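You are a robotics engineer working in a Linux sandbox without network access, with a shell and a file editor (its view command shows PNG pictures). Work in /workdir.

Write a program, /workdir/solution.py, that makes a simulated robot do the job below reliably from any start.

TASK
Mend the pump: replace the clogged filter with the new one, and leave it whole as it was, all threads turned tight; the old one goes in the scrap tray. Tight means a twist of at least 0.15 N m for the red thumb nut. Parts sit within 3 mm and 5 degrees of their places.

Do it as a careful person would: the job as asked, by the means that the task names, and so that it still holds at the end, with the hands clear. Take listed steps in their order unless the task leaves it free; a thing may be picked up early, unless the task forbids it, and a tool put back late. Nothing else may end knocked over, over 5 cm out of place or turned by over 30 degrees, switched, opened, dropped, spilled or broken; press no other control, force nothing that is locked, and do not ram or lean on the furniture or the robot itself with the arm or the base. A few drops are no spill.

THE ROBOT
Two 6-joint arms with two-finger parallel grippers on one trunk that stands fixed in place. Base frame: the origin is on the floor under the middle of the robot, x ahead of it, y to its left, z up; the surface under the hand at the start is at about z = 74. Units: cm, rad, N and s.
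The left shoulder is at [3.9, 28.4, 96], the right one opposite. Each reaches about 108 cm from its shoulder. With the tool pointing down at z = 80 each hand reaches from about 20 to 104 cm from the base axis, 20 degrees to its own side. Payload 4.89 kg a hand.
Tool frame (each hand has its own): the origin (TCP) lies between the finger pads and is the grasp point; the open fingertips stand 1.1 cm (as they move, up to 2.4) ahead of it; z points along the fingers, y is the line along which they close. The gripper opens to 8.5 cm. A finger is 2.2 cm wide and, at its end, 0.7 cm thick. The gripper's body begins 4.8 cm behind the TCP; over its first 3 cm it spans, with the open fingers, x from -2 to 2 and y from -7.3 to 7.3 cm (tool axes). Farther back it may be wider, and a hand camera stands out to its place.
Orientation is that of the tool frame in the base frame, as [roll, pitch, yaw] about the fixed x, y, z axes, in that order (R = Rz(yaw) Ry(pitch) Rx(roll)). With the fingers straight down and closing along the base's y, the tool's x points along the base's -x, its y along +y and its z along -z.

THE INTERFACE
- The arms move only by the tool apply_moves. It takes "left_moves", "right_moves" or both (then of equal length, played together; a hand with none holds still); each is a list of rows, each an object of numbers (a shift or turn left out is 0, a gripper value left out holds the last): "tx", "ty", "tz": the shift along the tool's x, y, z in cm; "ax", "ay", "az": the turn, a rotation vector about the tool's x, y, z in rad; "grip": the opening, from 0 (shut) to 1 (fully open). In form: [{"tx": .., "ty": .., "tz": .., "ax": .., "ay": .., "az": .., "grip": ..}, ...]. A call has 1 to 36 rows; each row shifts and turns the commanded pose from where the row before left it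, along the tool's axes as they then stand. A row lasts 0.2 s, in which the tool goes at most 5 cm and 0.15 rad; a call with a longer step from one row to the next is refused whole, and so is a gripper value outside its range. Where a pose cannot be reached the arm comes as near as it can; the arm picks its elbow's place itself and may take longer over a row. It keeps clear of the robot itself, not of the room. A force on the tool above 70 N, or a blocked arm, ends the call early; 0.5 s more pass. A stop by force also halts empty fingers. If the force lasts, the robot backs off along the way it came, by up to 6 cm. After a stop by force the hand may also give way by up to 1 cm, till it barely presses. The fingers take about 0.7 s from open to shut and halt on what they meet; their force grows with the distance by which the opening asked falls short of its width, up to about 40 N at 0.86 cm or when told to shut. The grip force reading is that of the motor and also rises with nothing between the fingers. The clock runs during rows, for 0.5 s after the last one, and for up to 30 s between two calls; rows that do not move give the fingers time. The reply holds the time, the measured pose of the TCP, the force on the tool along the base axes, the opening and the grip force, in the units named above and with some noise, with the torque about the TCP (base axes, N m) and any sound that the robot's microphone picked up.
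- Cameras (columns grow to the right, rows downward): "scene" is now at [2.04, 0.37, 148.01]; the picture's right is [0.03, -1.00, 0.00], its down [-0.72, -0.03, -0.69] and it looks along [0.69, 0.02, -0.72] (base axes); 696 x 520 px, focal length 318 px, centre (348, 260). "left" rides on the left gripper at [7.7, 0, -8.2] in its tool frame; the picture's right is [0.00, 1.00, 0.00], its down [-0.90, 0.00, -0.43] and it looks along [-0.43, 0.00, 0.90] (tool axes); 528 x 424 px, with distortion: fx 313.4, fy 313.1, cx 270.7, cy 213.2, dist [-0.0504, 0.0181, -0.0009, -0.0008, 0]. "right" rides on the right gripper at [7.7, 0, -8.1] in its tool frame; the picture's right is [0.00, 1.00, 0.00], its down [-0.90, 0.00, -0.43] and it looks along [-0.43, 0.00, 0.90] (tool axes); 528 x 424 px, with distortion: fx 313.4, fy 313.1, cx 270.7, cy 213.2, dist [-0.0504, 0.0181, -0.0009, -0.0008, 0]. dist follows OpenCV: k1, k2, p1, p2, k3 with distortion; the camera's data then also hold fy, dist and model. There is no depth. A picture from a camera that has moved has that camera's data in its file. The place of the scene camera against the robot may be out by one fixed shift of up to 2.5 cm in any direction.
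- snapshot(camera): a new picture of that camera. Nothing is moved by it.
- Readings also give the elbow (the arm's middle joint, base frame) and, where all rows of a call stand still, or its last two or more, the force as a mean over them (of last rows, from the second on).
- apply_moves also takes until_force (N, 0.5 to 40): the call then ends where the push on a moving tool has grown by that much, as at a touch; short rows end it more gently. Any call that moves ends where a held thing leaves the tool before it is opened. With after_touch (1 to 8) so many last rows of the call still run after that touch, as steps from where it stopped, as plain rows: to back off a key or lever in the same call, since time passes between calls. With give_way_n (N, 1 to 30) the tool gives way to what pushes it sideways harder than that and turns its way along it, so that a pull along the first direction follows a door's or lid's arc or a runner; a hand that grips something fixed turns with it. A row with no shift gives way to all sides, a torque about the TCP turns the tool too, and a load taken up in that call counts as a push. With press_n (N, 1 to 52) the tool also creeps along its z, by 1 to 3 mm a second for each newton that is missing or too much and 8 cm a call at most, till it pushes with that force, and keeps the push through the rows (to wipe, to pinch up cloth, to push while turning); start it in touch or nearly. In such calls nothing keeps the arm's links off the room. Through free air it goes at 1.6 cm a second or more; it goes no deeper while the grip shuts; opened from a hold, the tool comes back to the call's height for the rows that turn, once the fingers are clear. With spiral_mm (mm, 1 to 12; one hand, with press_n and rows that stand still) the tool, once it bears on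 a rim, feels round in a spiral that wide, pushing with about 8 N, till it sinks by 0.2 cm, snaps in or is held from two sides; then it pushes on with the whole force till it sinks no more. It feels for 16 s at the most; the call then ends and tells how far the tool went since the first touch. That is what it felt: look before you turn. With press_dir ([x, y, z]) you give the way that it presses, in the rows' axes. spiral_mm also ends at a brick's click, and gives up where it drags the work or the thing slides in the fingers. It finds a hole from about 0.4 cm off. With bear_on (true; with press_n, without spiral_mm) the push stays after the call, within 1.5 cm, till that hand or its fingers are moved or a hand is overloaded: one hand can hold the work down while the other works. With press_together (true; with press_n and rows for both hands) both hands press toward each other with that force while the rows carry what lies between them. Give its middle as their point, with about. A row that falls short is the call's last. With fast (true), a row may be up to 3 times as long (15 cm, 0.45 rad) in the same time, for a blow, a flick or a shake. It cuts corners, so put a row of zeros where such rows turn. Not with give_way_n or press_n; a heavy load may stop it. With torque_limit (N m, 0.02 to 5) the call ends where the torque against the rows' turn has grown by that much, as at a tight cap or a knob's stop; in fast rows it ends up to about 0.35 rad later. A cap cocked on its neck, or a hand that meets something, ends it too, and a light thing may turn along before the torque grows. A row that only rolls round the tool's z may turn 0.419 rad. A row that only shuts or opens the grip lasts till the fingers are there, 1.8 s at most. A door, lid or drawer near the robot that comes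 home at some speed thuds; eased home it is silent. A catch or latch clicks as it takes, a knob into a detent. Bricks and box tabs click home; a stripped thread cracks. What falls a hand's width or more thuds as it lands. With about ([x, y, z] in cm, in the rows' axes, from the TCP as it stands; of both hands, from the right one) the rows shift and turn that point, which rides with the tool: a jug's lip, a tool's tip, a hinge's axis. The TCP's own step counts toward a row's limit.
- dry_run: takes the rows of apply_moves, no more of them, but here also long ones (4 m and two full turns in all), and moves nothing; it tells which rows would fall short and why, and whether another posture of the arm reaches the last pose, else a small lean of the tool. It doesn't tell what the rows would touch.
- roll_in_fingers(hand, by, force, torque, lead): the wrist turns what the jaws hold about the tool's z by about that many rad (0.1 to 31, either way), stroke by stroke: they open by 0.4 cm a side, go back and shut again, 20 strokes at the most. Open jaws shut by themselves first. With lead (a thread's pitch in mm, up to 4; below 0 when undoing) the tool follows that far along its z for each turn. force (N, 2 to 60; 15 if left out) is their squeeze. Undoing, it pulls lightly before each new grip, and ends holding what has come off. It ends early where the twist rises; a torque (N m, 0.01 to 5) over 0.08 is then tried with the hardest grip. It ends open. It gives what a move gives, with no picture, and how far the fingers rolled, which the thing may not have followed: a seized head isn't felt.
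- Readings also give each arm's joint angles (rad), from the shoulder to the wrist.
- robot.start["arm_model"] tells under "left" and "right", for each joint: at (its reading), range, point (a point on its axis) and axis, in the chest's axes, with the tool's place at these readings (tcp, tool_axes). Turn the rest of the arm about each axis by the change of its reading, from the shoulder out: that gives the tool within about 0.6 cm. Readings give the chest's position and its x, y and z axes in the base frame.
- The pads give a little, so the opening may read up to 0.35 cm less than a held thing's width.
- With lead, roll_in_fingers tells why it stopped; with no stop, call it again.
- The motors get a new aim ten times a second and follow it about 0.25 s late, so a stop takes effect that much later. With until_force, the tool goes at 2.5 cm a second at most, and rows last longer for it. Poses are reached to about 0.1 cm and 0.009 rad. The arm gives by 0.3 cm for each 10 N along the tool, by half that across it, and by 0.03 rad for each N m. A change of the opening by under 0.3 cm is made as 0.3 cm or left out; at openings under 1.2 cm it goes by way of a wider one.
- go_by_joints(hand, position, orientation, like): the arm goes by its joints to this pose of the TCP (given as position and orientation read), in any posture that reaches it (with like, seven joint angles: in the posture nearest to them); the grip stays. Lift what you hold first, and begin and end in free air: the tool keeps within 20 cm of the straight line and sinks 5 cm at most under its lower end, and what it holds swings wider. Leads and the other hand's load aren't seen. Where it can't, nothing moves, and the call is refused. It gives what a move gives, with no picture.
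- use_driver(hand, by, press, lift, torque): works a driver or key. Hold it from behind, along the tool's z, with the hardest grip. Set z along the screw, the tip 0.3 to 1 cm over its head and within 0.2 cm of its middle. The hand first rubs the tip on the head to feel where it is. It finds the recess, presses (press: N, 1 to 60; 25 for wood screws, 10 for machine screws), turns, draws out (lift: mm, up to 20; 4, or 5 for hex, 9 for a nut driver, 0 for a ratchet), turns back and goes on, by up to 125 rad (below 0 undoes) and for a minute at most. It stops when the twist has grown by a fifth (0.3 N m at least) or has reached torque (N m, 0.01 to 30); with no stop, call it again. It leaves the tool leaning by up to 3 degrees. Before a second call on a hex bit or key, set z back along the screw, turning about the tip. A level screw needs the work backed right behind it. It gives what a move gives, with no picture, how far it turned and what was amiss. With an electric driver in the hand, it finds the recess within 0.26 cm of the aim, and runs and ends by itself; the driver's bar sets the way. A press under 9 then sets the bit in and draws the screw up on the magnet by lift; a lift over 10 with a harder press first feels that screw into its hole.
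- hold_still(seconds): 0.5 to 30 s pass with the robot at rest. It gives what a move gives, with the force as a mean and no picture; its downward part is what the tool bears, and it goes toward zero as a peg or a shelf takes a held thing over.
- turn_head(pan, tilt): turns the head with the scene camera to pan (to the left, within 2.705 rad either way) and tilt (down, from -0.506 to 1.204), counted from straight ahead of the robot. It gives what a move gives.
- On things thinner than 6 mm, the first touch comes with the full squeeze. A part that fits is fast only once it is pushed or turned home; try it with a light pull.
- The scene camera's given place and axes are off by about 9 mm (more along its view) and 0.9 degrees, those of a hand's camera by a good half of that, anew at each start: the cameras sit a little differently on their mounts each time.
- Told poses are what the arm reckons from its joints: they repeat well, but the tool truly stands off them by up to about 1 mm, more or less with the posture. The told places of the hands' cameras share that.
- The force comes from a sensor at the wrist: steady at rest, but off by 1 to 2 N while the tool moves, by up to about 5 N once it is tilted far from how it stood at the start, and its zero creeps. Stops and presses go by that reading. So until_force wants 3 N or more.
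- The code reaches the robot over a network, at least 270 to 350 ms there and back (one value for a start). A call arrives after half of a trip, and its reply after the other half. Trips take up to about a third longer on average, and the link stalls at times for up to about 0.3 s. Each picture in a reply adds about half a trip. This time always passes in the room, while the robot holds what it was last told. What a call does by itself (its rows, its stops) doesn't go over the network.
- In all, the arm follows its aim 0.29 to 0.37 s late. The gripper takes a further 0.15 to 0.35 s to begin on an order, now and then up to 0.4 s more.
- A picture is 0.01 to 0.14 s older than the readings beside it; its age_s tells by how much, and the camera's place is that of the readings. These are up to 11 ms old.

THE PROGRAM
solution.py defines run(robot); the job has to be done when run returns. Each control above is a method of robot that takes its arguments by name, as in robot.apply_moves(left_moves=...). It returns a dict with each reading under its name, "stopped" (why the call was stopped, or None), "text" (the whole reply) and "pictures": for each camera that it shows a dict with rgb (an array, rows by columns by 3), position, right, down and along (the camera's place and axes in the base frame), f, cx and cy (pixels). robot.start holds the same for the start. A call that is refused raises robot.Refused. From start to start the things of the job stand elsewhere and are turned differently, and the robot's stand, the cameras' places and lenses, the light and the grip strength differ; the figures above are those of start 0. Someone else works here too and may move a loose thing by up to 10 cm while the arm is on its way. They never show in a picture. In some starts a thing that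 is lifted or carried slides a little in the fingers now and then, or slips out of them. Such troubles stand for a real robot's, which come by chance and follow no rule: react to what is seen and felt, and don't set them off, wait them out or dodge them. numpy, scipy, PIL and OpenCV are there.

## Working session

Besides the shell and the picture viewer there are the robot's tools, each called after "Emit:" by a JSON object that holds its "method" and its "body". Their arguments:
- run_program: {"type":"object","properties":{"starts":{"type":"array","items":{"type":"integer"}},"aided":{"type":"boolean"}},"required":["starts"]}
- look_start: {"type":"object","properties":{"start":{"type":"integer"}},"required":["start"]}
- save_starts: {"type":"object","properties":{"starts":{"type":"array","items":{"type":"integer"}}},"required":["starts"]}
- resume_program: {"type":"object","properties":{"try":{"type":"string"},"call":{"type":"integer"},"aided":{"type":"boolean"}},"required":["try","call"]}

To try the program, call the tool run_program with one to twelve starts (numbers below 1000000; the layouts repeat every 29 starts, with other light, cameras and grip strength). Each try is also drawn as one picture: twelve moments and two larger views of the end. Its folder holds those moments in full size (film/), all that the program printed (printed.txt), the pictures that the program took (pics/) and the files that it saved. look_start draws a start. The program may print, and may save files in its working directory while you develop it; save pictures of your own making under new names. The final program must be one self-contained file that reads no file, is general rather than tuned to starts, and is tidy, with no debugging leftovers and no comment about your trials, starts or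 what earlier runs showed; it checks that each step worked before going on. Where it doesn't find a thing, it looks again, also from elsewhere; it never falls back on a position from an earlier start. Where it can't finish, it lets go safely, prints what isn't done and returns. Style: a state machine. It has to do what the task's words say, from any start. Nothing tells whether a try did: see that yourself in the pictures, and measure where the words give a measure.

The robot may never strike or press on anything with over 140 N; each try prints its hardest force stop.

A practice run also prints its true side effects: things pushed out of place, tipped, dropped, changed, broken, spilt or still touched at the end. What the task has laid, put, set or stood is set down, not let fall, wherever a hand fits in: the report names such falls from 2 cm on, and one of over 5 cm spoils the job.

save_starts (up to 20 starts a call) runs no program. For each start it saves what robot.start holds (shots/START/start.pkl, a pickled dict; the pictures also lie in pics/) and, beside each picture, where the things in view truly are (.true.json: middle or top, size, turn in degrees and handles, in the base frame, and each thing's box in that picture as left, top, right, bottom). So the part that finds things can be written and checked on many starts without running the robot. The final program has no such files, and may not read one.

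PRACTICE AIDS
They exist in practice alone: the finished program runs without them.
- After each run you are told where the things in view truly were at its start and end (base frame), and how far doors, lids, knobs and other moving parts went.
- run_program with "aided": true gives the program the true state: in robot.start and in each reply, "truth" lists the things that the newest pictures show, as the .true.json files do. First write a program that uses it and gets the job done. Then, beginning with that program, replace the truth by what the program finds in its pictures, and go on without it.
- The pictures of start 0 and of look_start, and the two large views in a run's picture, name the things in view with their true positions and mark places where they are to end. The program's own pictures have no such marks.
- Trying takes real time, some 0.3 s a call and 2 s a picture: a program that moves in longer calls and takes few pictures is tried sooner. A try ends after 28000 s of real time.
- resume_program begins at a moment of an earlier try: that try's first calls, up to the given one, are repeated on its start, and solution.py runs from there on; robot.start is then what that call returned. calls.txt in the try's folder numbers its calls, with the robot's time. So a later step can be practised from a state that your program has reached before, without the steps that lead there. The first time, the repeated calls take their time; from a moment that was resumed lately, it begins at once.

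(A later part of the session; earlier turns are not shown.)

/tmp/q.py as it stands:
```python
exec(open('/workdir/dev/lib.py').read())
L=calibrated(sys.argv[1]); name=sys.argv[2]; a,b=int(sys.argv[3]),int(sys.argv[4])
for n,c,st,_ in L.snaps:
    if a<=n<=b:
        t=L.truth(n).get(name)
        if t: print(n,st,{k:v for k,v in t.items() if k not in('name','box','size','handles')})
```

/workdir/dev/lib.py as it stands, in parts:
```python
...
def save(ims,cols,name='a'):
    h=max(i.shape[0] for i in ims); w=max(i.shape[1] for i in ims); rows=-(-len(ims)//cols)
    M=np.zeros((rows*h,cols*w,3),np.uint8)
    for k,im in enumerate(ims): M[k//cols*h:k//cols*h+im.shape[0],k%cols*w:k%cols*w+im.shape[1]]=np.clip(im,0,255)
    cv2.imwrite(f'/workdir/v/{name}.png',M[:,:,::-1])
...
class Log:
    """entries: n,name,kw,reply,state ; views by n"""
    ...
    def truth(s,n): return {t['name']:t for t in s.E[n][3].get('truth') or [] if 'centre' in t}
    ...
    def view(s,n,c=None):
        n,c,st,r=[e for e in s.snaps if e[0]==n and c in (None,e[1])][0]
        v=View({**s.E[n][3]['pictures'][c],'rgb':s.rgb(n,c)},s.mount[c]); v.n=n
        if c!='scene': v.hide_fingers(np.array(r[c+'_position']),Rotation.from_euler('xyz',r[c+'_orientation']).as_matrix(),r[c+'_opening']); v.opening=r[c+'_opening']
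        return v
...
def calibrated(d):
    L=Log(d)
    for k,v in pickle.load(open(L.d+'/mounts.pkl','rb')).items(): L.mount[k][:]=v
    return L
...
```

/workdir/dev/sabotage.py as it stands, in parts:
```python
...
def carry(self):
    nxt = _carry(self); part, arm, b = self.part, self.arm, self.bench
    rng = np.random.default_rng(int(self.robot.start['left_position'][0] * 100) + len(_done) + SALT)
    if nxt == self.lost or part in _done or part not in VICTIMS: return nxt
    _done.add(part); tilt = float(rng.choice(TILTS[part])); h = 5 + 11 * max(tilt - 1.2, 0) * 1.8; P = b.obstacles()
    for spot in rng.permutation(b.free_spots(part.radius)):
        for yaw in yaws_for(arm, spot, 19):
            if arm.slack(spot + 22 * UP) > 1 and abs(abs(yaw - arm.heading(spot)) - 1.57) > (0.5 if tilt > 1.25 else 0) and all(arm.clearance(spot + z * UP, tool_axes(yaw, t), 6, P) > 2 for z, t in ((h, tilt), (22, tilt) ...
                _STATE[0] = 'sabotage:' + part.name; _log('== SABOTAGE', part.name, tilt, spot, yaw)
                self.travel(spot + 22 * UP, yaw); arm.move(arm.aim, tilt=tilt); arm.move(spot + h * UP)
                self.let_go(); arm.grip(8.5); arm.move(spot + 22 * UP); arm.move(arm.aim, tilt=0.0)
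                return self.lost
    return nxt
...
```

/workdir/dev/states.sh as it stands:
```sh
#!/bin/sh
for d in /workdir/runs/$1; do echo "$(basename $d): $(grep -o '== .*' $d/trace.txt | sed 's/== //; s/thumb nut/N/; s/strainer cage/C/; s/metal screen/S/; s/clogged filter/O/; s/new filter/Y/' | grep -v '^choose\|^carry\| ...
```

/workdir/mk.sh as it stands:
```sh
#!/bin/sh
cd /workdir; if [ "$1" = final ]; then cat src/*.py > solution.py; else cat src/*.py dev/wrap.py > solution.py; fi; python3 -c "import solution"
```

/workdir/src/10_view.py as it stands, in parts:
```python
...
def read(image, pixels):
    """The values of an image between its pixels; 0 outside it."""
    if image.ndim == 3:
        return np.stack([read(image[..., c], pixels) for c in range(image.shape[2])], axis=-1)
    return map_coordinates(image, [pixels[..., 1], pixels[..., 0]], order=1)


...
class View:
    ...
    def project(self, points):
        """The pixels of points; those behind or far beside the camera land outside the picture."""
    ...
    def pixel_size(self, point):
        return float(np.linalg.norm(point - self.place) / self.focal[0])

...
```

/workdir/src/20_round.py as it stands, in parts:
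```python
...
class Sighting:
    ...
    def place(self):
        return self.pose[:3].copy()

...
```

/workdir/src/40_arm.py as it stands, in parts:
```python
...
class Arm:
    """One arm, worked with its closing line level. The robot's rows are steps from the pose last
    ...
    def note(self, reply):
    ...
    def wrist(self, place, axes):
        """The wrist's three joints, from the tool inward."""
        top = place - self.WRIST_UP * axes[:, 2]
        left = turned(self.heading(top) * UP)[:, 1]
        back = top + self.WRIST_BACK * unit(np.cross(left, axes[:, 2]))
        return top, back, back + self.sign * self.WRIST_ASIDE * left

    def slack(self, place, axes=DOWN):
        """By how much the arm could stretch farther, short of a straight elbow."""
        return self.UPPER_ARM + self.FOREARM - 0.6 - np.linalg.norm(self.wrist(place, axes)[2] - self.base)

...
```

View /workdir/v/a.png

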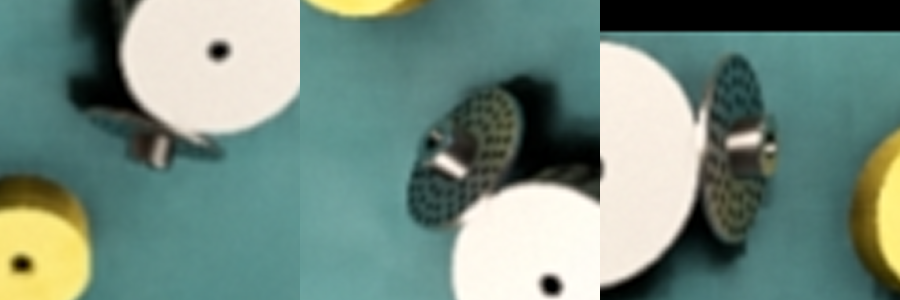

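```bash
cd /workdir; grep -c "if part.soft else (z - 0.25" src/50_mender.py; cat > /tmp/a.py <<'E'
exec(open('/workdir/dev/lib.py').read())
ims=[]
for run in ('016_start34','016_start35','016_start40','016_start41','023_start200','023_start201','023_start203','023_start204'):
    L=calibrated(run); best=(99,)
    for n,c,st,_ in L.snaps:
        t=L.truth(n).get('red thumb nut')
        if t and c!='scene' and t['centre'][2]<77 and t['tilt']==(180 if '016' in run else 0):
            best=min(best,(np.linalg.norm(np.array(L.E[n][3]['pictures'][c]['position'])-t['centre']),n,t['centre']))
    dd,n,p=best; v=L.view(n); c=v.project(np.array(p)); r=2.2/v.pixel_size(np.array(p)); size=220; k=size/2/r
    ims.append(cv2.warpAffine(v.rgb,np.array([[k,0,size/2-k*c[0]],[0,k,size/2-k*c[1]]]),(size,size),flags=cv2.INTER_CUBIC))
save(ims,4)
E
OMP_NUM_THREADS=1 python3 /tmp/a.py
```

```text
1
```

View /workdir/v/a.png

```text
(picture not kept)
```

```bash
cd /workdir && X=$(python3 -c "
import pickle
print(','.join(str(round(pickle.load(open(f'runs/016_start{s}/log.pkl','rb'))[3]['left_position'][0],2)) for s in (40,41)))") && echo $X && sed -i 's/if nxt == self.lost or part in _done or part not in VICTIMS: return nxt/if nxt == self.lost or part in _done or part not in VICTIMS or round(self.robot.start["left_position"][0], 2) not in SPARED: return nxt/' dev/sabotage.py && ./mk.sh && cat dev/drops.py dev/sabotage.py >> solution.py && echo "SALT=0; CHANCE=0.35; MOST=3; SPARED=($X); VICTIMS=(NUT,NEW); TILTS={NUT:[1.4],NEW:[2.0]}; STOP=False" >> solution.py && python3 -c "import solution"
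```

```text
64.71,53.07
```

Emit:
{"method": "run_program", "body": {"starts": [40,41,18,19,23,24,212,213,214,215,216,217], "aided": true}}

```text
start 40: the program ran to its end; ended at 449 s after 238 calls; force stops 0; side effects: none; picture: runs/024_start40/film.png
truly, at the start (base frame, cm): intake plate middle [75.5, -7.0, 81.5], turned 90.0 degrees; new filter middle [75.1, -16.1, 76.0], turned -34.0 degrees; strainer cage middle [75.5, -7.0, 83.7], turned 90.0 degrees; red thumb nut middle [75.5, -7.0, 86.3], turned 90.0 degrees; clogged filter middle [75.5, -7.0, 83.0], turned 90.0 degrees; scrap tray top [69.5, 13.5, 75.3], turned 90.0 degrees; scrap tray middle [69.5, 13.5, 76.0], turned 90.0 degrees; pump head middle [75.5, -5.6, 80.8], turned 90.0 degrees; pump leaflet middle [44.6, -8.3, 87.3], turned 91.0 degrees; pump board middle [75.5, -7.0, 75.8], turned 90.0 degrees; yellow t-shirt middle [75.0, 48.1, 74.2], its own corners (two of the hem, then the upper outer ends) [[58.3, 25.0, 74.2], [91.6, 25.0, 74.2], [100.2, 59.6, 74.3], [49.8, 59.6, 74.3]], the middle of its top edge [75.0, 68.4, 74.2], 100% lying open
truly, at the end (base frame, cm): intake plate middle [75.6, -7.1, 81.5], turned 91.0 degrees; new filter middle [51.2, -31.4, 76.4], turned 152.0 degrees; metal screen middle [83.6, -15.2, 75.5], turned -18.0 degrees; strainer cage middle [81.7, 3.0, 76.7], turned -20.0 degrees; red thumb nut middle [66.6, -4.0, 75.6], turned -18.0 degrees; clogged filter middle [69.8, 13.7, 76.4], turned 69.0 degrees; scrap tray top [69.5, 13.5, 75.3], turned 90.0 degrees; yellow t-shirt middle [75.0, 48.1, 74.2], its own corners (two of the hem, then the upper outer ends) [[58.3, 25.0, 74.2], [91.6, 25.0, 74.2], [100.2, 59.6,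 74.3], [49.8, 59.6, 74.3]], the middle of its top edge [75.0, 68.4, 74.2], 100% lying open; pump leaflet middle [44.6, -8.3, 87.3], turned 91.0 degrees
Not done: the new filter is not on the pump; the metal screen is not on the pump; the strainer cage is not on the pump; the thumb nut is not on the pump; the nut is not known to be seated and tight

start 41: the program ran to its end; ended at 1159 s after 520 calls; force stops 0; side effects: none; picture: runs/024_start41/film.png
truly, at the start (base frame, cm): intake plate middle [75.5, -12.0, 81.5], turned 90.0 degrees; new filter middle [66.4, -17.3, 76.0], turned -25.0 degrees; metal screen middle [75.5, -12.0, 84.7], turned 90.0 degrees; strainer cage middle [75.5, -12.0, 83.7], turned 90.0 degrees; red thumb nut middle [75.5, -12.0, 86.3], turned 90.0 degrees; clogged filter middle [75.5, -12.0, 83.0], turned 90.0 degrees; scrap tray top [69.5, 8.5, 75.3], turned 90.0 degrees; pump leaflet middle [43.8, -7.1, 87.3], turned 86.0 degrees; scrap tray middle [69.5, 8.5, 76.0], turned 90.0 degrees; pump head middle [75.5, -10.5, 80.8], turned 90.0 degrees; pump board middle [75.5, -12.0, 75.8], turned 90.0 degrees
truly, at the end (base frame, cm): intake plate middle [75.5, -12.0, 81.5], turned -66.0 degrees; new filter middle [75.5, -12.0, 83.0], turned 169.0 degrees; metal screen middle [75.4, -12.0, 84.7], turned 129.0 degrees; strainer cage middle [75.5, -12.0, 83.7], turned -143.0 degrees; red thumb nut middle [75.4, -12.0, 86.3], turned -2.0 degrees; clogged filter middle [69.1, 8.5, 76.4], turned 155.0 degrees; scrap tray top [69.5, 8.5, 75.3], turned 90.0 degrees; yellow t-shirt middle [75.0, 43.2, 74.2], its own corners (two of the hem, then the upper outer ends) [[58.3, 20.0, 74.2], [91.6, 20.0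, 74.2], [100.2, 54.6, 74.3], [49.7, 54.6, 74.3]], the middle of its top edge [75.0, 63.4, 74.2], 100% lying open
Not done: the nut is not known to be seated and tight

start 18: the program ran to its end; ended at 694 s after 356 calls; force stops 0; side effects: none; picture: runs/024_start18/film.png
truly, at the start (base frame, cm): intake plate middle [70.5, -7.0, 81.5], turned 90.0 degrees; new filter middle [61.6, -35.6, 75.9], turned -86.0 degrees; strainer cage middle [70.5, -7.0, 83.7], turned 90.0 degrees; red thumb nut middle [70.5, -7.0, 86.3], turned 90.0 degrees; clogged filter middle [70.5, -7.0, 83.0], turned 90.0 degrees; scrap tray top [64.5, 13.5, 75.3], turned 90.0 degrees; pump leaflet middle [41.3, 0.2, 87.3], turned 80.0 degrees; scrap tray middle [64.5, 13.5, 76.0], turned 90.0 degrees; pump head middle [70.5, -5.6, 80.8], turned 90.0 degrees; pump board middle [70.5, -7.0, 75.8], turned 90.0 degrees
truly, at the end (base frame, cm): intake plate middle [70.5, -7.0, 81.5], turned 88.0 degrees; new filter middle [70.5, -7.1, 83.0], turned -131.0 degrees; metal screen middle [70.5, -7.1, 84.7], turned 3.0 degrees; strainer cage middle [70.5, -7.0, 83.7], turned 54.0 degrees; red thumb nut middle [70.5, -7.0, 86.3], turned 179.0 degrees; clogged filter middle [64.3, 13.7, 76.4], turned 92.0 degrees; scrap tray top [64.5, 13.5, 75.3], turned 90.0 degrees; yellow t-shirt middle [70.0, 48.1, 74.2], its own corners (two of the hem, then the upper outer ends) [[53.3, 25.0, 74.2], [86.6, 25.0, 74.2], [95.2, 59.6, 74.3], [44.8, 59.6, 74.3]], the middle of its top edge [70.0, 68.4, 74.2], 100% lying open
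The pump is mended; the nut was tightened with 0.30 N m.

start 19: the program ran to its end; ended at 633 s after 334 calls; force stops 0; side effects: none; picture: runs/024_start19/film.png
truly, at the start (base frame, cm): intake plate middle [70.5, -2.0, 81.5], turned 90.0 degrees; new filter middle [70.2, -22.3, 76.0], turned 162.0 degrees; strainer cage middle [70.5, -2.0, 83.7], turned 90.0 degrees; red thumb nut middle [70.5, -2.0, 86.3], turned 90.0 degrees; clogged filter middle [70.5, -2.0, 83.0], turned 90.0 degrees; scrap tray top [64.5, 18.5, 75.3], turned 90.0 degrees; scrap tray middle [64.5, 18.5, 76.0], turned 90.0 degrees; pump leaflet middle [41.9, -1.3, 87.3], turned 100.0 degrees; pump head middle [70.5, -0.5, 80.8], turned 90.0 degrees; pump board middle [70.5, -2.0, 75.8], turned 90.0 degrees; yellow t-shirt middle [70.0, 53.2, 74.2], its own corners (two of the hem, then the upper outer ends) [[53.3, 30.0, 74.2], [86.6, 30.0, 74.2], [95.2, 64.6, 74.3], [44.7, 64.6, 74.3]], the middle of its top edge [70.0, 73.4, 74.2], 100% lying open
truly, at the end (base frame, cm): intake plate middle [70.5, -1.9, 81.5], turned 89.0 degrees; new filter middle [70.5, -1.9, 83.0], turned -157.0 degrees; strainer cage middle [70.5, -2.0, 83.7], turned 53.0 degrees; red thumb nut middle [70.5, -2.0, 86.3], turned -177.0 degrees; clogged filter middle [64.8, 18.7, 76.4], turned 146.0 degrees; scrap tray top [64.5, 18.5, 75.3], turned 90.0 degrees; yellow t-shirt middle [70.0, 53.2, 74.2], its own corners (two of the hem, then the upper outer ends) [[53.3, 30.0, 74.2], [86.6, 30.0, 74.2], [95.2, 64.6, 74.3], [44.7, 64.6, 74.3]], the middle of its top edge [70.0, 73.4, 74.2], 100% lying open; scrap tray middle [64.5, 18.5, 76.0], turned 90.0 degrees
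The pump is mended; the nut was tightened with 0.35 N m.

start 23: the program ran to its end; ended at 721 s after 358 calls; force stops 0; side effects: none; picture: runs/024_start23/film.png
truly, at the start (base frame, cm): intake plate middle [70.5, -7.0, 81.5], turned 90.0 degrees; new filter middle [60.1, -22.4, 76.0], turned -92.0 degrees; metal screen middle [70.5, -7.0, 84.7], turned 90.0 degrees; strainer cage middle [70.5, -7.0, 83.7], turned 90.0 degrees; red thumb nut middle [70.5, -7.0, 86.3], turned 90.0 degrees; clogged filter middle [70.5, -7.0, 83.0], turned 90.0 degrees; scrap tray top [64.5, 13.5, 75.3], turned 90.0 degrees; scrap tray middle [64.5, 13.5, 76.0], turned 90.0 degrees; pump leaflet middle [43.1, -6.3, 87.3], turned 86.0 degrees; pump head middle [70.5, -5.6, 80.8], turned 90.0 degrees; pump board middle [70.5, -7.0, 75.8], turned 90.0 degrees
truly, at the end (base frame, cm): intake plate middle [70.6, -7.0, 81.5], turned 90.0 degrees; new filter middle [70.6, -7.0, 83.0], turned -99.0 degrees; strainer cage middle [70.5, -7.0, 83.7], turned -45.0 degrees; red thumb nut middle [70.5, -7.0, 86.3], turned 111.0 degrees; clogged filter middle [64.4, 13.4, 76.4], turned 142.0 degrees; scrap tray top [64.5, 13.5, 75.3], turned 90.0 degrees; yellow t-shirt middle [70.0, 48.1, 74.2], its own corners (two of the hem, then the upper outer ends) [[53.3, 25.0, 74.2], [86.6, 25.0, 74.2], [95.2, 59.6, 74.3], [44.8, 59.6, 74.3]], the middle of its top edge [70.0, 68.4, 74.2], 100% lying open
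The pump is mended; the nut was tightened with 0.31 N m.

start 24: the program ran to its end; ended at 374 s after 194 calls; force stops 0; side effects: bp filter old was dropped, not set down; picture: runs/024_start24/film.png
truly, at the start (base frame, cm): intake plate middle [70.5, 8.0, 81.5], turned 90.0 degrees; new filter middle [68.8, -1.1, 76.0], turned -144.0 degrees; strainer cage middle [70.5, 8.0, 83.7], turned 90.0 degrees; red thumb nut middle [70.5, 8.0, 86.3], turned 90.0 degrees; clogged filter middle [70.5, 8.0, 83.0], turned 90.0 degrees; scrap tray top [64.5, 28.5, 75.3], turned 90.0 degrees; pump leaflet middle [41.2, 12.2, 87.3], turned 83.0 degrees; scrap tray middle [64.5, 28.5, 76.0], turned 90.0 degrees; pump head middle [70.5, 9.4, 80.8], turned 90.0 degrees; pump board middle [70.5, 8.0, 75.8], turned 90.0 degrees
truly, at the end (base frame, cm): intake plate middle [70.5, 7.9, 81.5], turned 91.0 degrees; new filter middle [68.8, -1.1, 76.0], turned -144.0 degrees; metal screen middle [79.5, 0.9, 75.5], turned -92.0 degrees; strainer cage middle [62.7, 17.1, 76.7], turned 9.0 degrees; red thumb nut middle [61.6, 5.0, 75.6], turned 18.0 degrees; clogged filter middle [68.8, 20.4, 77.3], turned 90.0 degrees; scrap tray top [64.5, 28.5, 75.3], turned 90.0 degrees; scrap tray middle [64.5, 28.5, 76.0], turned 90.0 degrees; pump leaflet middle [41.2, 12.2, 87.3], turned 83.0 degrees; yellow t-shirt middle [70.0, 63.1, 74.2], its own corners (two of the hem, then the upper outer ends) [[53.3, 40.0, 74.2], [86.6, 40.0, 74.2], [95.2, 74.6, 74.3], [44.8, 74.6, 74.3]], the middle of its top edge [70.0, 83.4, 74.2], 100% lying open
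Not done: the new filter is not on the pump; the metal screen is not on the pump; the strainer cage is not on the pump; the thumb nut is not on the pump; the clogged filter is not in the scrap tray; the nut is not known to be seated and tight

start 212: the program ran to its end; ended at 688 s after 347 calls; force stops 1, the hardest at 443 N; side effects: none; picture: runs/024_start212/film.png
truly, at the start (base frame, cm): intake plate middle [79.5, 2.0, 81.5], turned -90.0 degrees; new filter middle [82.0, 16.1, 76.0], turned 122.0 degrees; strainer cage middle [79.5, 2.0, 83.7], turned -90.0 degrees; red thumb nut middle [79.5, 2.0, 86.3], turned -90.0 degrees; clogged filter middle [79.5, 2.0, 83.0], turned -90.0 degrees; scrap tray top [85.5, -18.5, 75.3], turned -90.0 degrees; scrap tray middle [85.5, -18.5, 76.0], turned -90.0 degrees; pump head middle [79.5, 0.5, 80.8], turned -90.0 degrees; pump board middle [79.5, 2.0, 75.8], turned -90.0 degrees
truly, at the end (base frame, cm): intake plate middle [82.8, 1.3, 81.5], turned -92.0 degrees; new filter middle [85.1, 15.2, 76.0], turned 122.0 degrees; metal screen middle [82.8, 1.3, 84.7], turned -95.0 degrees; strainer cage middle [71.0, -7.3, 76.7], turned -175.0 degrees; red thumb nut middle [73.5, 4.0, 75.6], turned -134.0 degrees; clogged filter middle [82.7, 1.3, 83.0], turned -92.0 degrees; scrap tray top [86.4, -22.0, 75.3], turned -91.0 degrees
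Not done: the new filter is not on the pump; the strainer cage is not on the pump; the thumb nut is not on the pump; the clogged filter is not in the scrap tray; the nut is not known to be seated and tight

start 213: the program ran to its end; ended at 621 s after 331 calls; force stops 0; side effects: none; picture: runs/024_start213/film.png
truly, at the start (base frame, cm): intake plate middle [70.5, 3.0, 81.5], turned 90.0 degrees; new filter middle [68.9, -17.2, 76.0], turned -80.0 degrees; strainer cage middle [70.5, 3.0, 83.7], turned 90.0 degrees; red thumb nut middle [70.5, 3.0, 86.3], turned 90.0 degrees; clogged filter middle [70.5, 3.0, 83.0], turned 90.0 degrees; scrap tray top [64.5, 23.5, 75.3], turned 90.0 degrees; scrap tray middle [64.5, 23.5, 76.0], turned 90.0 degrees; pump leaflet middle [42.5, 9.5, 87.3], turned 91.0 degrees; pump head middle [70.5, 4.4, 80.8], turned 90.0 degrees; pump board middle [70.5, 3.0, 75.8], turned 90.0 degrees
truly, at the end (base frame, cm): intake plate middle [70.6, 2.9, 81.5], turned 88.0 degrees; strainer cage middle [70.5, 3.0, 83.7], turned 103.0 degrees; red thumb nut middle [70.5, 3.0, 86.3], turned 84.0 degrees; clogged filter middle [64.4, 23.4, 76.4], turned 143.0 degrees; scrap tray top [64.5, 23.5, 75.3], turned 90.0 degrees; scrap tray middle [64.5, 23.5, 76.0], turned 90.0 degrees; pump leaflet middle [42.5, 9.5, 87.3], turned 91.0 degrees; yellow t-shirt middle [70.0, 58.1, 74.2], its own corners (two of the hem, then the upper outer ends) [[53.3, 35.0, 74.2], [86.6, 35.0, 74.2], [95.2, 69.6, 74.3], [44.8, 69.6, 74.3]], the middle of its top edge [70.0, 78.4, 74.2], 100% lying open
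The pump is mended; the nut was tightened with 0.28 N m.

start 214: the program ran to its end; ended at 351 s after 165 calls; force stops 0; side effects: none; picture: runs/024_start214/film.png
truly, at the start (base frame, cm): intake plate middle [75.5, -7.0, 81.5], turned 90.0 degrees; new filter middle [75.1, -16.1, 76.0], turned -34.0 degrees; strainer cage middle [75.5, -7.0, 83.7], turned 90.0 degrees; red thumb nut middle [75.5, -7.0, 86.3], turned 90.0 degrees; clogged filter middle [75.5, -7.0, 83.0], turned 90.0 degrees; scrap tray top [69.5, 13.5, 75.3], turned 90.0 degrees; pump leaflet middle [44.6, -8.3, 87.3], turned 91.0 degrees; scrap tray middle [69.5, 13.5, 76.0], turned 90.0 degrees; pump head middle [75.5, -5.6, 80.8], turned 90.0 degrees; pump board middle [75.5, -7.0, 75.8], turned 90.0 degrees; yellow t-shirt middle [75.0, 48.1, 74.2], its own corners (two of the hem, then the upper outer ends) [[58.3, 25.0, 74.2], [91.6, 25.0, 74.2], [100.2, 59.6, 74.3], [49.8, 59.6, 74.3]], the middle of its top edge [75.0, 68.4, 74.2], 100% lying open
truly, at the end (base frame, cm): intake plate middle [75.5, -7.0, 81.5], turned 92.0 degrees; new filter middle [75.1, -16.1, 76.0], turned -34.0 degrees; strainer cage middle [81.6, 2.9, 76.7], turned -162.0 degrees; red thumb nut middle [84.5, -4.1, 75.6], turned -166.0 degrees; clogged filter middle [75.5, -7.0, 83.0], turned 92.0 degrees; scrap tray top [69.5, 13.5, 75.3], turned 90.0 degrees; pump leaflet middle [44.6, -8.3, 87.3], turned 91.0 degrees; yellow t-shirt middle [75.0, 48.1, 74.2], its own corners (two of the hem, then the upper outer ends) [[58.3, 25.0, 74.2], [91.6, 25.0, 74.2], [100.2, 59.6, 74.3], [49.8, 59.6, 74.3]], the middle of its top edge [75.0, 68.4, 74.2], 100% lying open
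Not done: the new filter is not on the pump; the metal screen is not on the pump; the strainer cage is not on the pump; the thumb nut is not on the pump; the clogged filter is not in the scrap tray; the nut is not known to be seated and tight

start 215: the program ran to its end; ended at 763 s after 393 calls; force stops 0; side effects: none; picture: runs/024_start215/film.png
truly, at the start (base frame, cm): intake plate middle [75.5, -12.0, 81.5], turned 90.0 degrees; new filter middle [66.4, -17.3, 76.0], turned -25.0 degrees; metal screen middle [75.5, -12.0, 84.7], turned 90.0 degrees; strainer cage middle [75.5, -12.0, 83.7], turned 90.0 degrees; red thumb nut middle [75.5, -12.0, 86.3], turned 90.0 degrees; clogged filter middle [75.5, -12.0, 83.0], turned 90.0 degrees; scrap tray top [69.5, 8.5, 75.3], turned 90.0 degrees; pump head middle [75.5, -10.5, 80.8], turned 90.0 degrees; pump leaflet middle [43.8, -7.1, 87.3], turned 86.0 degrees; pump board middle [75.5, -12.0, 75.8], turned 90.0 degrees; scrap tray middle [69.5, 8.5, 76.0], turned 90.0 degrees
truly, at the end (base frame, cm): intake plate middle [75.5, -12.0, 81.5], turned 88.0 degrees; new filter middle [75.5, -12.0, 83.0], turned -31.0 degrees; strainer cage middle [75.5, -12.0, 83.7], turned -30.0 degrees; red thumb nut middle [75.5, -11.9, 86.3], turned -40.0 degrees; clogged filter middle [69.6, 8.8, 76.4], turned 103.0 degrees; scrap tray top [69.5, 8.6, 75.3], turned 90.0 degrees; yellow t-shirt middle [75.0, 43.2, 74.2], its own corners (two of the hem, then the upper outer ends) [[58.3, 20.0, 74.2], [91.6, 20.0, 74.2], [100.2, 54.6, 74.3], [49.7, 54.6, 74.3]], the middle of its top edge [75.0, 63.4, 74.2], 100% lying open; pump leaflet middle [43.8, -7.1, 87.3], turned 86.0 degrees
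The pump is mended; the nut was tightened with 0.31 N m.

start 216: the program ran to its end; ended at 631 s after 333 calls; force stops 0; side effects: none; picture: runs/024_start216/film.png
truly, at the start (base frame, cm): intake plate middle [70.5, -2.0, 81.5], turned 90.0 degrees; new filter middle [62.3, -11.7, 76.0], turned -107.0 degrees; metal screen middle [70.5, -2.0, 84.7], turned 90.0 degrees; strainer cage middle [70.5, -2.0, 83.7], turned 90.0 degrees; red thumb nut middle [70.5, -2.0, 86.3], turned 90.0 degrees; clogged filter middle [70.5, -2.0, 83.0], turned 90.0 degrees; scrap tray top [64.5, 18.5, 75.3], turned 90.0 degrees; pump leaflet middle [42.7, 7.9, 87.3], turned 88.0 degrees; scrap tray middle [64.5, 18.5, 76.0], turned 90.0 degrees; pump head middle [70.5, -0.5, 80.8], turned 90.0 degrees; pump board middle [70.5, -2.0, 75.8], turned 90.0 degrees
truly, at the end (base frame, cm): intake plate middle [70.5, -2.0, 81.5], turned 85.0 degrees; new filter middle [70.5, -1.9, 83.0], turned -109.0 degrees; strainer cage middle [70.5, -2.0, 83.7], turned -102.0 degrees; red thumb nut middle [70.5, -2.0, 86.3], turned 109.0 degrees; clogged filter middle [64.6, 18.6, 76.4], turned 126.0 degrees; scrap tray top [64.5, 18.5, 75.3], turned 90.0 degrees; yellow t-shirt middle [70.0, 53.2, 74.2], its own corners (two of the hem, then the upper outer ends) [[53.3, 30.0, 74.2], [86.6, 30.0, 74.2], [95.2, 64.6, 74.3], [44.7, 64.6, 74.3]], the middle of its top edge [70.0, 73.4, 74.2], 100% lying open; scrap tray middle [64.5, 18.5, 76.0], turned 90.0 degrees; pump leaflet middle [42.7, 7.9, 87.3], turned 88.0 degrees
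The pump is mended; the nut was tightened with 0.29 N m.

start 217: the program ran to its end; ended at 719 s after 355 calls; force stops 0; side effects: none; picture: runs/024_start217/film.png
truly, at the start (base frame, cm): intake plate middle [70.5, -2.0, 81.5], turned 90.0 degrees; new filter middle [62.4, -29.2, 76.0], turned -139.0 degrees; strainer cage middle [70.5, -2.0, 83.7], turned 90.0 degrees; red thumb nut middle [70.5, -2.0, 86.3], turned 90.0 degrees; clogged filter middle [70.5, -2.0, 83.0], turned 90.0 degrees; scrap tray top [64.5, 18.5, 75.3], turned 90.0 degrees; pump leaflet middle [40.1, 3.7, 87.3], turned 86.0 degrees; scrap tray middle [64.5, 18.5, 76.0], turned 90.0 degrees; pump head middle [70.5, -0.6, 80.8], turned 90.0 degrees; pump board middle [70.5, -2.0, 75.8], turned 90.0 degrees
truly, at the end (base frame, cm): intake plate middle [70.5, -2.0, 81.5], turned 89.0 degrees; new filter middle [70.5, -2.0, 83.0], turned -148.0 degrees; strainer cage middle [70.5, -2.0, 83.7], turned 52.0 degrees; red thumb nut middle [70.5, -2.0, 86.3], turned -175.0 degrees; clogged filter middle [64.5, 18.7, 76.4], turned 108.0 degrees; scrap tray top [64.5, 18.5, 75.3], turned 90.0 degrees; yellow t-shirt middle [70.0, 53.1, 74.2], its own corners (two of the hem, then the upper outer ends) [[53.3, 30.0, 74.2], [86.6, 30.0, 74.2], [95.2, 64.6, 74.3], [44.8, 64.6, 74.3]], the middle of its top edge [70.0, 73.4, 74.2], 100% lying open; scrap tray middle [64.5, 18.5, 76.0], turned 90.0 degrees
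The pump is mended; the nut was tightened with 0.30 N m.
```

```bash
cd /workdir; for s in 212 41 40 24 214; do dev/states.sh "024_start$s" 420; done; grep -n "raised Blocked" runs/024_start212/trace.txt | cut -c1-330; n=$(grep -n "raised Blocked" runs/024_start212/trace.txt | head -1 | cut -d: -f1); sed -n "$((n-14)),$((n+2))p" runs/024_start212/trace.txt | cut -c1-220
```

```text
024_start212: unscrew:Nx7 pN DROP lost:N search:N fN pN fC pC DROP lost:C search:C fC pC fC pC back_off:C search:C fC pC fS back_off:S fS back_off:S fS back_off:S fS back_off:S fS back_off:S fS back_off:S fS back_off:S fS back_off:S fS back_off:S fS back_off:S fS back_off:S fS back_off:S fS back_off:S fS back_off:S fS back_off:S fS back_off:S fS back_off:S fS back_off:S fS back_off:S fS back_off:S fS back_off:S fS back_off:S fS ba
024_start41: unscrew:Nx7 SABOTAGE lost:N search:N fN pN fC pC lost:C fC back_off:C search:C fC pC fS pS fO scrap:O fY look_again:Y fY SABOTAGE lost:Y search:Y fY pY fY tY fS tS fC lost:C fC back_off:C search:C fC tC fN tN screw:Nx9 back_off:N screw:Nx15 give_up:N 
024_start40: unscrew:Nx7 SABOTAGE lost:N search:N fN look_again:N search:N fN pN fC pC fS pS fO scrap:O fY SABOTAGE lost:Y search:Y fY hemmed_in:Y look_again:Y fY hemmed_in:Y look_again:Y fY hemmed_in:Y look_again:Y fY hemmed_in:Y look_again:Y fY hemmed_in:Y give_up:Y 
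024_start24: unscrew:Nx7 pN fC pC fS pS DROP lost:S search:S fS pS fO align_helper:O fO scrap:O DROP lost:O search:O fO hemmed_in:O look_again:O fO hemmed_in:O look_again:O fO hemmed_in:O look_again:O fO hemmed_in:O look_again:O fO hemmed_in:O give_up:O 
024_start214: unscrew:Nx7 pN fC pC fS pS DROP lost:S fS back_off:S search:S give_up:S 
131:#169 355s    park raised Blocked('stopped in row 2 (left hand): the force on the tool passed its limit at 443 N (the readings are from after the stop); the commanded pose is now the measured one')
#141 293s    free_spot (-0.00,1.57) -> ([72.53 -8.   74.89],0.45)
#147 306s    feel_down (76.80) -> True [72.5  -7.91 78.79]
#151 310s    sightings (view,strainer cage,[74.26 -7.07 77.77],5.00,(0.00,1.57,3.14)) -> (<[74.25 -7.04 77.78][ 0.9   0.44 -0.  ] s1.00 d0.0 v1.00 c1.00>,<[74.25 -7.04 77.78][0.9  0.44 0.  ] s1.00 d0.0 v1.00 c1.00>,<[74.
#151 310s == choose:strainer cage
#151 310s == fetch:strainer cage
#151 310s    approach (strainer cage,[74.25 -7.04 77.78  0.9   0.44 -0.    0.  ]) -> (left,grasp yaw-2.69 tilt0.0 lie0.0 gap1.7)
#153 318s    sightings (view,strainer cage,[74.25 -7.04 77.78],5.00,(0.00,1.57,3.14)) -> (<[74.21 -7.09 77.78][0.9  0.43 0.  ] s1.00 d0.0 v1.00 c1.00>,<[74.21 -7.09 77.78][0.9  0.43 0.  ] s1.00 d0.0 v1.00 c1.00>,<[74.21 
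#155 325s    sightings (view,strainer cage,[74.21 -7.09 77.78],1.00,(0.00,1.57,3.14)) -> (<[74.19 -7.06 77.78][0.9  0.44 0.  ] s0.95 d0.8 v1.00 c1.00>,<[74.19 -7.06 77.78][0.9  0.44 0.  ] s0.95 d0.8 v1.00 c1.00>)
#157 332s    feel_down (78.80) -> False [72.56 -7.66 78.76]
#159 335s    close_on (5.85) -> True
#159 335s == carry:strainer cage
#161 337s == park:strainer cage
#161 337s    free_spot (1.20,0.00) -> ([72.53 -8.   74.89],-2.35)
#167 351s    feel_down (76.42) -> True [71.51 -8.97 78.4 ]
#169 355s    park raised Blocked('stopped in row 2 (left hand): the force on the tool passed its limit at 443 N (the readings are from after the stop); the commanded pose is now the measured one')
#169 355s == back_off:strainer cage
#171 361s == choose:strainer cage
```

```bash
cd /workdir && cat > /tmp/a.py <<'E'
exec(open('/workdir/dev/lib.py').read())
L=calibrated('024_start212')
R=type('R',(),{'start':L.E[0][3]}); a=Arm(R,'left')
for n in range(162,172):
    r=L.E[n][3]; kw=L.E[n][2]
    if 'left_position' in r and L.E[n][1]=='apply_moves':
        a.note(r); print(n,round(r['time_s'],1),len(kw['left_moves']),a.place.round(1),np.round(r['left_orientation'],2),r['left_joint angles'],r['left_elbow'],r['left_force'],'slack',round(a.slack(a.place,a.axes),1),[w.round(0) for w in a.wrist(a.place,a.axes)])
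print(L.E[169][2]); print(L.E[169][3]['text'][:500])
E
OMP_NUM_THREADS=1 python3 /tmp/a.py | sed 's/array//g'
```

```text
162 339.6 2 [72.6 -7.8 91.9] [-3.14  0.    0.78] [0.48, 0.906, 0.0, 0.822, 1.726, 1.569, -1.876] [35.28, 25.9, 122.2] [-0.7, 0.8, -0.7] slack 6.2 [([ 73.,  -8., 116.]), ([ 64.,  -3., 116.]), ([ 70.,   9., 116.])]
164 343.6 12 [71.9 -8.4 85.5] [ 3.14 -1.1   0.79] [0.75, 1.098, 0.0, 0.993, 2.159, 2.667, -1.646] [33.2, 15.7, 115.38] [0.0, -1.5, -3.1] slack 9.2 [([ 57., -24.,  97.]), ([ 49., -17.,  96.]), ([59., -7., 96.])]
165 345.0 2 [71.8 -8.7 82. ] [ 3.14 -1.1   0.79] [0.756, 1.15, 0.0, 0.983, 2.192, 2.667, -1.635] [33.79, 14.89, 113.39] [0.2, -0.9, -2.6] slack 9.0 [([ 57., -24.,  93.]), ([ 49., -17.,  92.]), ([58., -7., 92.])]
166 349.0 17 [71.5 -9.  78.4] [ 3.14 -1.1   0.79] [0.759, 1.208, 0.0, 0.965, 2.224, 2.669, -1.627] [34.31, 14.09, 111.1] [0.1, -1.7, -1.9] slack 8.7 [([ 56., -24.,  89.]), ([ 49., -17.,  89.]), ([58., -8., 89.])]
167 350.6 20 [71.5 -9.  78.4] [ 3.14 -1.1   0.79] [0.759, 1.208, 0.0, 0.963, 2.224, 2.669, -1.627] [34.31, 14.09, 111.1] [0.3, -1.5, -1.8] slack 8.7 [([ 56., -24.,  89.]), ([ 49., -17.,  89.]), ([58., -8., 89.])]
168 352.4 1 [71.6 -9.  78.2] [ 3.11 -1.11  0.82] [0.761, 1.218, 0.0, 0.958, 2.227, 2.684, -1.611] [34.39, 14.01, 110.7] [11.7, -9.5, -10.1] slack 8.6 [([ 56., -24.,  89.]), ([ 49., -17.,  88.]), ([58., -8., 88.])]
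169 354.8 2 [79.6 -6.9 79.2] [ 1.81 -0.98  2.23] [0.707, 1.485, 0.0, 0.538, 2.026, 3.007, -0.993] [37.82, 14.0, 99.6] [31.5, -9.3, 0.0] slack 2.2 [([ 64., -25.,  82.]), ([ 56., -19.,  82.]), ([65., -8., 82.])]
170 357.7 7 [79.4 -7.  84.7] [ 3.05 -1.2   1.02] [0.693, 1.337, 0.0, 0.527, 1.745, 2.772, -1.408] [37.41, 15.09, 105.91] [-0.4, -0.7, -3.8] slack 2.2 [([ 66., -25.,  93.]), ([ 58., -19.,  95.]), ([67., -8., 95.])]
171 361.1 12 [79.3 -6.8 91.8] [ 3.11 -0.    0.94] [0.435, 1.058, 0.0, 0.543, 1.635, 1.567, -1.766] [39.27, 25.8, 116.8] [-0.7, 0.9, -0.3] slack 2.4 [([ 79.,  -6., 116.]), ([ 70.,  -2., 116.]), ([ 75.,  10., 116.])]
{'left_moves': [{'tx': 3.022208, 'ty': 0.0, 'tz': -1.174973, 'ax': 0.0, 'ay': 0.0, 'az': 0.0}, {'tx': 3.022208, 'ty': 0.0, 'tz': -1.174973, 'ax': 0.0, 'ay': 0.0, 'az': 0.0}]}
time_s: 354.8
left_position: [79.6, -6.9, 79.15]
left_orientation: [1.813, -0.978, 2.231]
left_force: [31.5, -9.3, 0.0]
left_wrist_torque: [0.13, -1.89, 1.32]
left_opening: 7.39
left_gripper_force: 0.2
left_joint angles: [0.707, 1.485, 0.0, 0.538, 2.026, 3.007, -0.993]
left_elbow: [37.82, 14.0, 99.6]
right_position: [50.2, -42.08, 108.7]
right_orientation: [3.14, -0.002, 3.14]
right_force: [1.2, -1.1, -2.0]
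right_wrist_torque: [0.14, 0.07, -0.04]
right_opening: 8.51
right_gripper_force: 0.0
righ
```

```bash
cd /workdir; ls runs/024_start212/film; cat > /tmp/a.py <<'E'
exec(open('/workdir/dev/lib.py').read())
L=calibrated('024_start212'); ns=[n for n,c,_,_ in L.snaps if 160<n<180]; print(ns)
for n in ns: print(n,{k[:8]:(t['centre'],t.get('tilt')) for k,t in L.truth(n).items() if k in('strainer cage','red thumb nut','pump leaflet','pump board')})
print(L.E[168][2], L.E[168][3]['left_opening'], L.E[168][3]['left_gripper_force'],L.E[168][3]['left_wrist_torque'],L.E[167][3]['left_wrist_torque']); print(L.E[169][3]['text'][-330:])
save([L.view(n).rgb for n in ns[1:5]],2)
E
OMP_NUM_THREADS=1 python3 /tmp/a.py
```

```text
00_0s.png
01_20s.png
02_62s.png
03_87s.png
04_112s.png
05_142s.png
06_203s.png
07_264s.png
08_335s.png
09_432s.png
10_593s.png
11_688s.png
[161, 163, 173, 175, 177, 179]
161 {'strainer': ([72.5, -7.7, 90.9], 90), 'red thum': ([70.4, 5.0, 75.6], 0), 'pump boa': ([79.5, 2.0, 75.8], 0), 'pump lea': ([105.6, -4.8, 87.3], 0)}
163 {'strainer': ([72.6, -7.9, 90.8], 90), 'red thum': ([70.4, 5.0, 75.6], 0), 'pump boa': ([79.5, 2.0, 75.8], 0), 'pump lea': ([105.6, -4.8, 87.3], 0)}
173 {'strainer': ([79.8, -11.2, 77.9], 90), 'red thum': ([73.5, 4.0, 75.6], 0), 'pump boa': ([82.9, 1.5, 75.8], 0), 'pump lea': ([106.3, -4.5, 87.3], 0)}
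175 {'strainer': ([79.8, -11.2, 77.9], 90), 'red thum': ([73.5, 4.0, 75.6], 0), 'pump boa': ([82.9, 1.5, 75.8], 0), 'pump lea': ([106.3, -4.5, 87.3], 0)}
177 {'strainer': ([79.8, -11.2, 77.9], 90), 'red thum': ([73.5, 4.0, 75.6], 0), 'pump boa': ([82.9, 1.5, 75.8], 0), 'pump lea': ([106.3, -4.5, 87.3], 0)}
179 {'strainer': ([79.8, -11.2, 77.9], 90), 'red thum': ([73.5, 4.0, 75.6], 0), 'pump boa': ([82.9, 1.5, 75.8], 0), 'pump lea': ([106.3, -4.5, 87.3], 0)}
{'left_moves': [{'tx': 0.0, 'ty': 0.0, 'tz': 0.0, 'ax': 0.0, 'ay': 0.0, 'az': 0.0, 'grip': 0.9008235294117648}]} 7.63 0.1 [0.77, -0.42, 1.08] [0.45, -0.32, 0.23]
1, -0.04, 96.01]
chest axes: [[1.0, -0.0001, -0.0013], [0.0001, 1.0, 0.0006], [0.0013, -0.0006, 1.0]]
head pan, tilt: [0.244, 0.59]
stops so far: 1, the hardest at 443 N
stopped in row 2 (left hand): the force on the tool passed its limit at 443 N (the readings are from after the stop); the commanded pose is now the measured one
```

View /workdir/v/a.png

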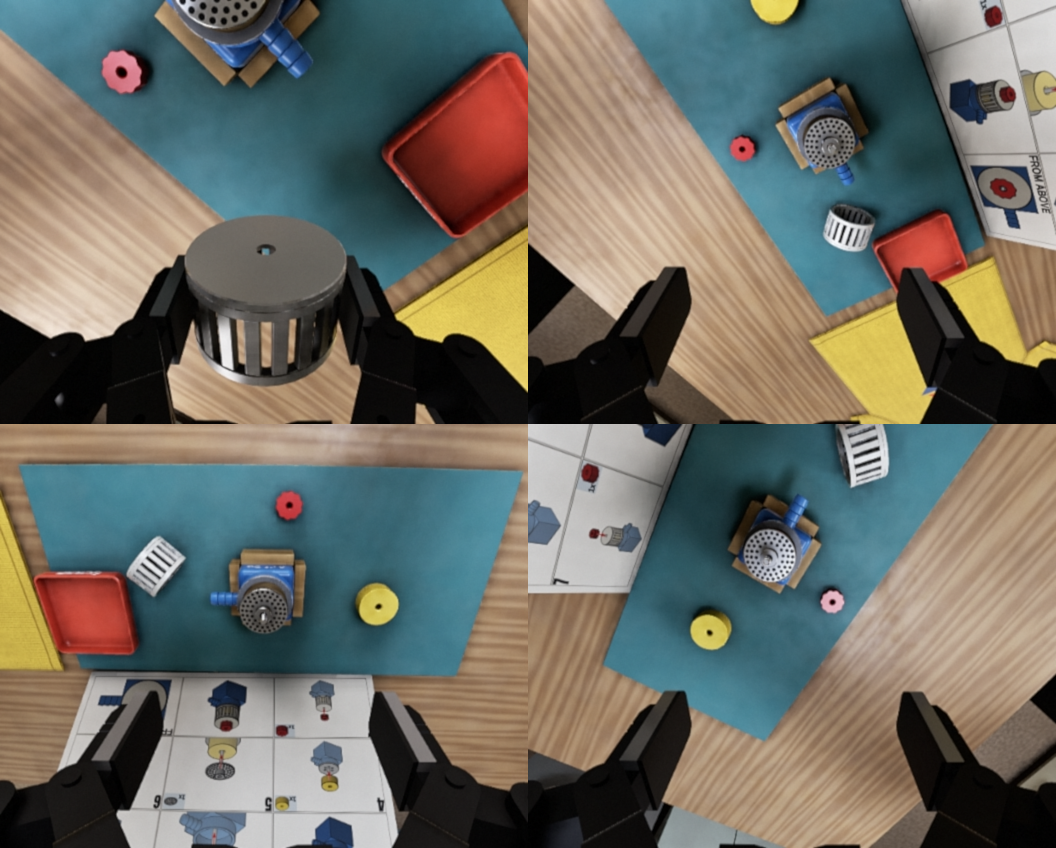

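```bash
cd /workdir && cat > /tmp/a.py <<'E'
exec(open('/workdir/dev/lib.py').read())
out=[]
for d in sorted(glob.glob('/workdir/runs/01[67]_*')+glob.glob('/workdir/runs/02[234]_*')):
    L=Log(d)
    for n,name,kw,r,st in L.E:
        if name=='apply_moves':
            s='left' if 'left_moves' in kw else 'right'; j=r[s+'_joint angles'][5]
            if abs(j-1.57)>0.45 and any('grip' in x for x in kw[s+'_moves']) and r[s+'_gripper_force']<1: out.append((round(j,2),s[0],round(r[s+'_opening']),round(np.linalg.norm(r[s+'_force']))))
print(sorted(out))
E
OMP_NUM_THREADS=1 python3 /tmp/a.py; awk '/== thread:thumb/{f=1} f' runs/024_start41/trace.txt | grep -v "locate\|== screw" | cut -c1-200 | head -24; OMP_NUM_THREADS=1 python3 /tmp/q.py 024_start41 'red thumb nut' 380 520 | cut -c1-140 | awk 'NR<12 || NR%5==0';  OMP_NUM_THREADS=1 python3 /tmp/q.py 024_start41 'new filter' 500 520 | tail -1
```

```text
[(0.35, 'r', 8, 2), (0.35, 'r', 9, 2), (0.37, 'l', 8, 2), (0.37, 'l', 8, 2), (0.37, 'l', 8, 3), (0.37, 'l', 8, 3), (0.38, 'r', 8, 4), (0.39, 'r', 6, 2), (0.39, 'r', 8, 2), (0.4, 'r', 8, 1), (0.5, 'r', 8, 2), (0.69, 'r', 6, 4), (0.7, 'l', 8, 3), (0.7, 'r', 8, 1), (0.7, 'r', 8, 2), (0.7, 'r', 8, 2), (0.7, 'r', 8, 2), (0.7, 'r', 8, 3), (0.7, 'r', 8, 4), (0.7, 'r', 8, 4), (0.7, 'r', 8, 4), (0.7, 'r', 8, 4), (0.7, 'r', 8, 4), (0.7, 'r', 8, 4), (0.71, 'r', 8, 4), (0.71, 'r', 8, 5), (0.72, 'r', 6, 2), (0.83, 'r', 6, 3), (0.86, 'r', 8, 1), (0.86, 'r', 8, 2), (0.87, 'r', 8, 1), (0.88, 'r', 5, 1), (0.88, 'r', 9, 1), (0.89, 'l', 4, 4), (0.89, 'l', 8, 4), (0.89, 'r', 4, 2), (0.89, 'r', 4, 3), (0.89, 'r', 5, 5), (0.89, 'r', 8, 2), (0.89, 'r', 8, 2), (0.89, 'r', 8, 3), (0.89, 'r', 9, 5), (0.91, 'r', 8, 6), (0.91, 'r', 9, 6), (0.93, 'r', 8, 2), (0.94, 'r', 3, 3), (0.94, 'r', 6, 2), (0.94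, 'r', 6, 2), (0.94, 'r', 6, 3), (0.94, 'r', 8, 2), (0.94, 'r', 8, 4), (0.94, 'r', 9, 2), (1.09, 'r', 4, 1), (2.03, 'l', 8, 3), (2.68, 'l', 8, 1), (2.68, 'l', 8, 18)]
#368 719s == thread:thumb nut
#370 722s    find_held -> <[ 75.32 -12.01  90.55][-0.05  0.03  1.  ] s0.91 d0.5 v0.90 c1.00> [-0.06  0.02 -0.12]
#375 730s    settle ([ 75.41 -12.01  89.56]) -> None [ 75.32 -11.98  89.52]
#376 732s    feel_down (88.51,6.00) -> False [ 75.38 -12.    88.44]
#376 732s == seat:thumb nut
#378 739s == choose:thumb nut
#381 745s    straddle_nut (2.83) -> 0.13
#387 763s    straddle_nut (2.83) -> 0.15
#393 781s    straddle_nut (2.83) -> 0.15
#399 798s    straddle_nut (2.83) -> 0.17
#404 815s    straddle_nut (2.83) -> 0.14
#410 833s    straddle_nut (2.83) -> 0.15
#415 848s    straddle_nut (2.83) -> 0.13
#421 867s    straddle_nut (2.83) -> 0.12
#427 886s    straddle_nut (2.83) -> 0.13
#429 890s    screw raised Slipped()
#429 890s == back_off:thumb nut
#430 891s == choose:thumb nut
#434 897s    straddle_nut (2.83) -> 0.17
#439 912s    straddle_nut (2.83) -> 0.14
#445 930s    straddle_nut (2.83) -> 0.12
#451 948s    straddle_nut (2.83) -> 0.13
#457 967s    straddle_nut (2.83) -> 0.14
#463 984s    straddle_nut (2.83) -> 0.14
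380 screw:thumb nut {'centre': [75.4, -12.0, 86.3], 'yaw': 65.0, 'tilt': 180, 'foot_top_z': [85.6, 87.0]}
386 screw:thumb nut {'centre': [75.5, -12.0, 86.3], 'yaw': 102.0, 'tilt': 180, 'foot_top_z': [85.6, 87.0]}
392 screw:thumb nut {'centre': [75.5, -12.0, 86.3], 'yaw': 138.0, 'tilt': 180, 'foot_top_z': [85.6, 87.0]}
398 screw:thumb nut {'centre': [75.4, -12.0, 86.3], 'yaw': 178.0, 'tilt': 180, 'foot_top_z': [85.6, 87.0]}
404 screw:thumb nut {'centre': [75.4, -12.0, 86.3], 'yaw': -147.0, 'tilt': 180, 'foot_top_z': [85.6, 87.0]}
409 screw:thumb nut {'centre': [75.4, -12.0, 86.3], 'yaw': -111.0, 'tilt': 180, 'foot_top_z': [85.6, 87.0]}
415 screw:thumb nut {'centre': [75.4, -12.0, 86.3], 'yaw': -74.0, 'tilt': 180, 'foot_top_z': [85.6, 87.0]}
420 screw:thumb nut {'centre': [75.4, -12.0, 86.3], 'yaw': -38.0, 'tilt': 180, 'foot_top_z': [85.6, 87.0]}
426 screw:thumb nut {'centre': [75.4, -12.0, 86.3], 'yaw': 4.0, 'tilt': 180, 'foot_top_z': [85.6, 87.0]}
433 screw:thumb nut {'centre': [75.4, -11.9, 86.3], 'yaw': -13.0, 'tilt': 180, 'foot_top_z': [85.6, 87.0]}
439 screw:thumb nut {'centre': [75.4, -12.0, 86.3], 'yaw': 23.0, 'tilt': 180, 'foot_top_z': [85.6, 87.0]}
462 screw:thumb nut {'centre': [75.5, -11.9, 86.3], 'yaw': 168.0, 'tilt': 180, 'foot_top_z': [85.6, 87.0]}
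490 screw:thumb nut {'centre': [75.5, -12.0, 86.3], 'yaw': -11.0, 'tilt': 180, 'foot_top_z': [85.6, 87.0]}
513 screw:thumb nut {'centre': [75.5, -12.0, 83.0], 'yaw': 169.0, 'tilt': 180, 'foot_top_z': [81.9, 84.1]}
```

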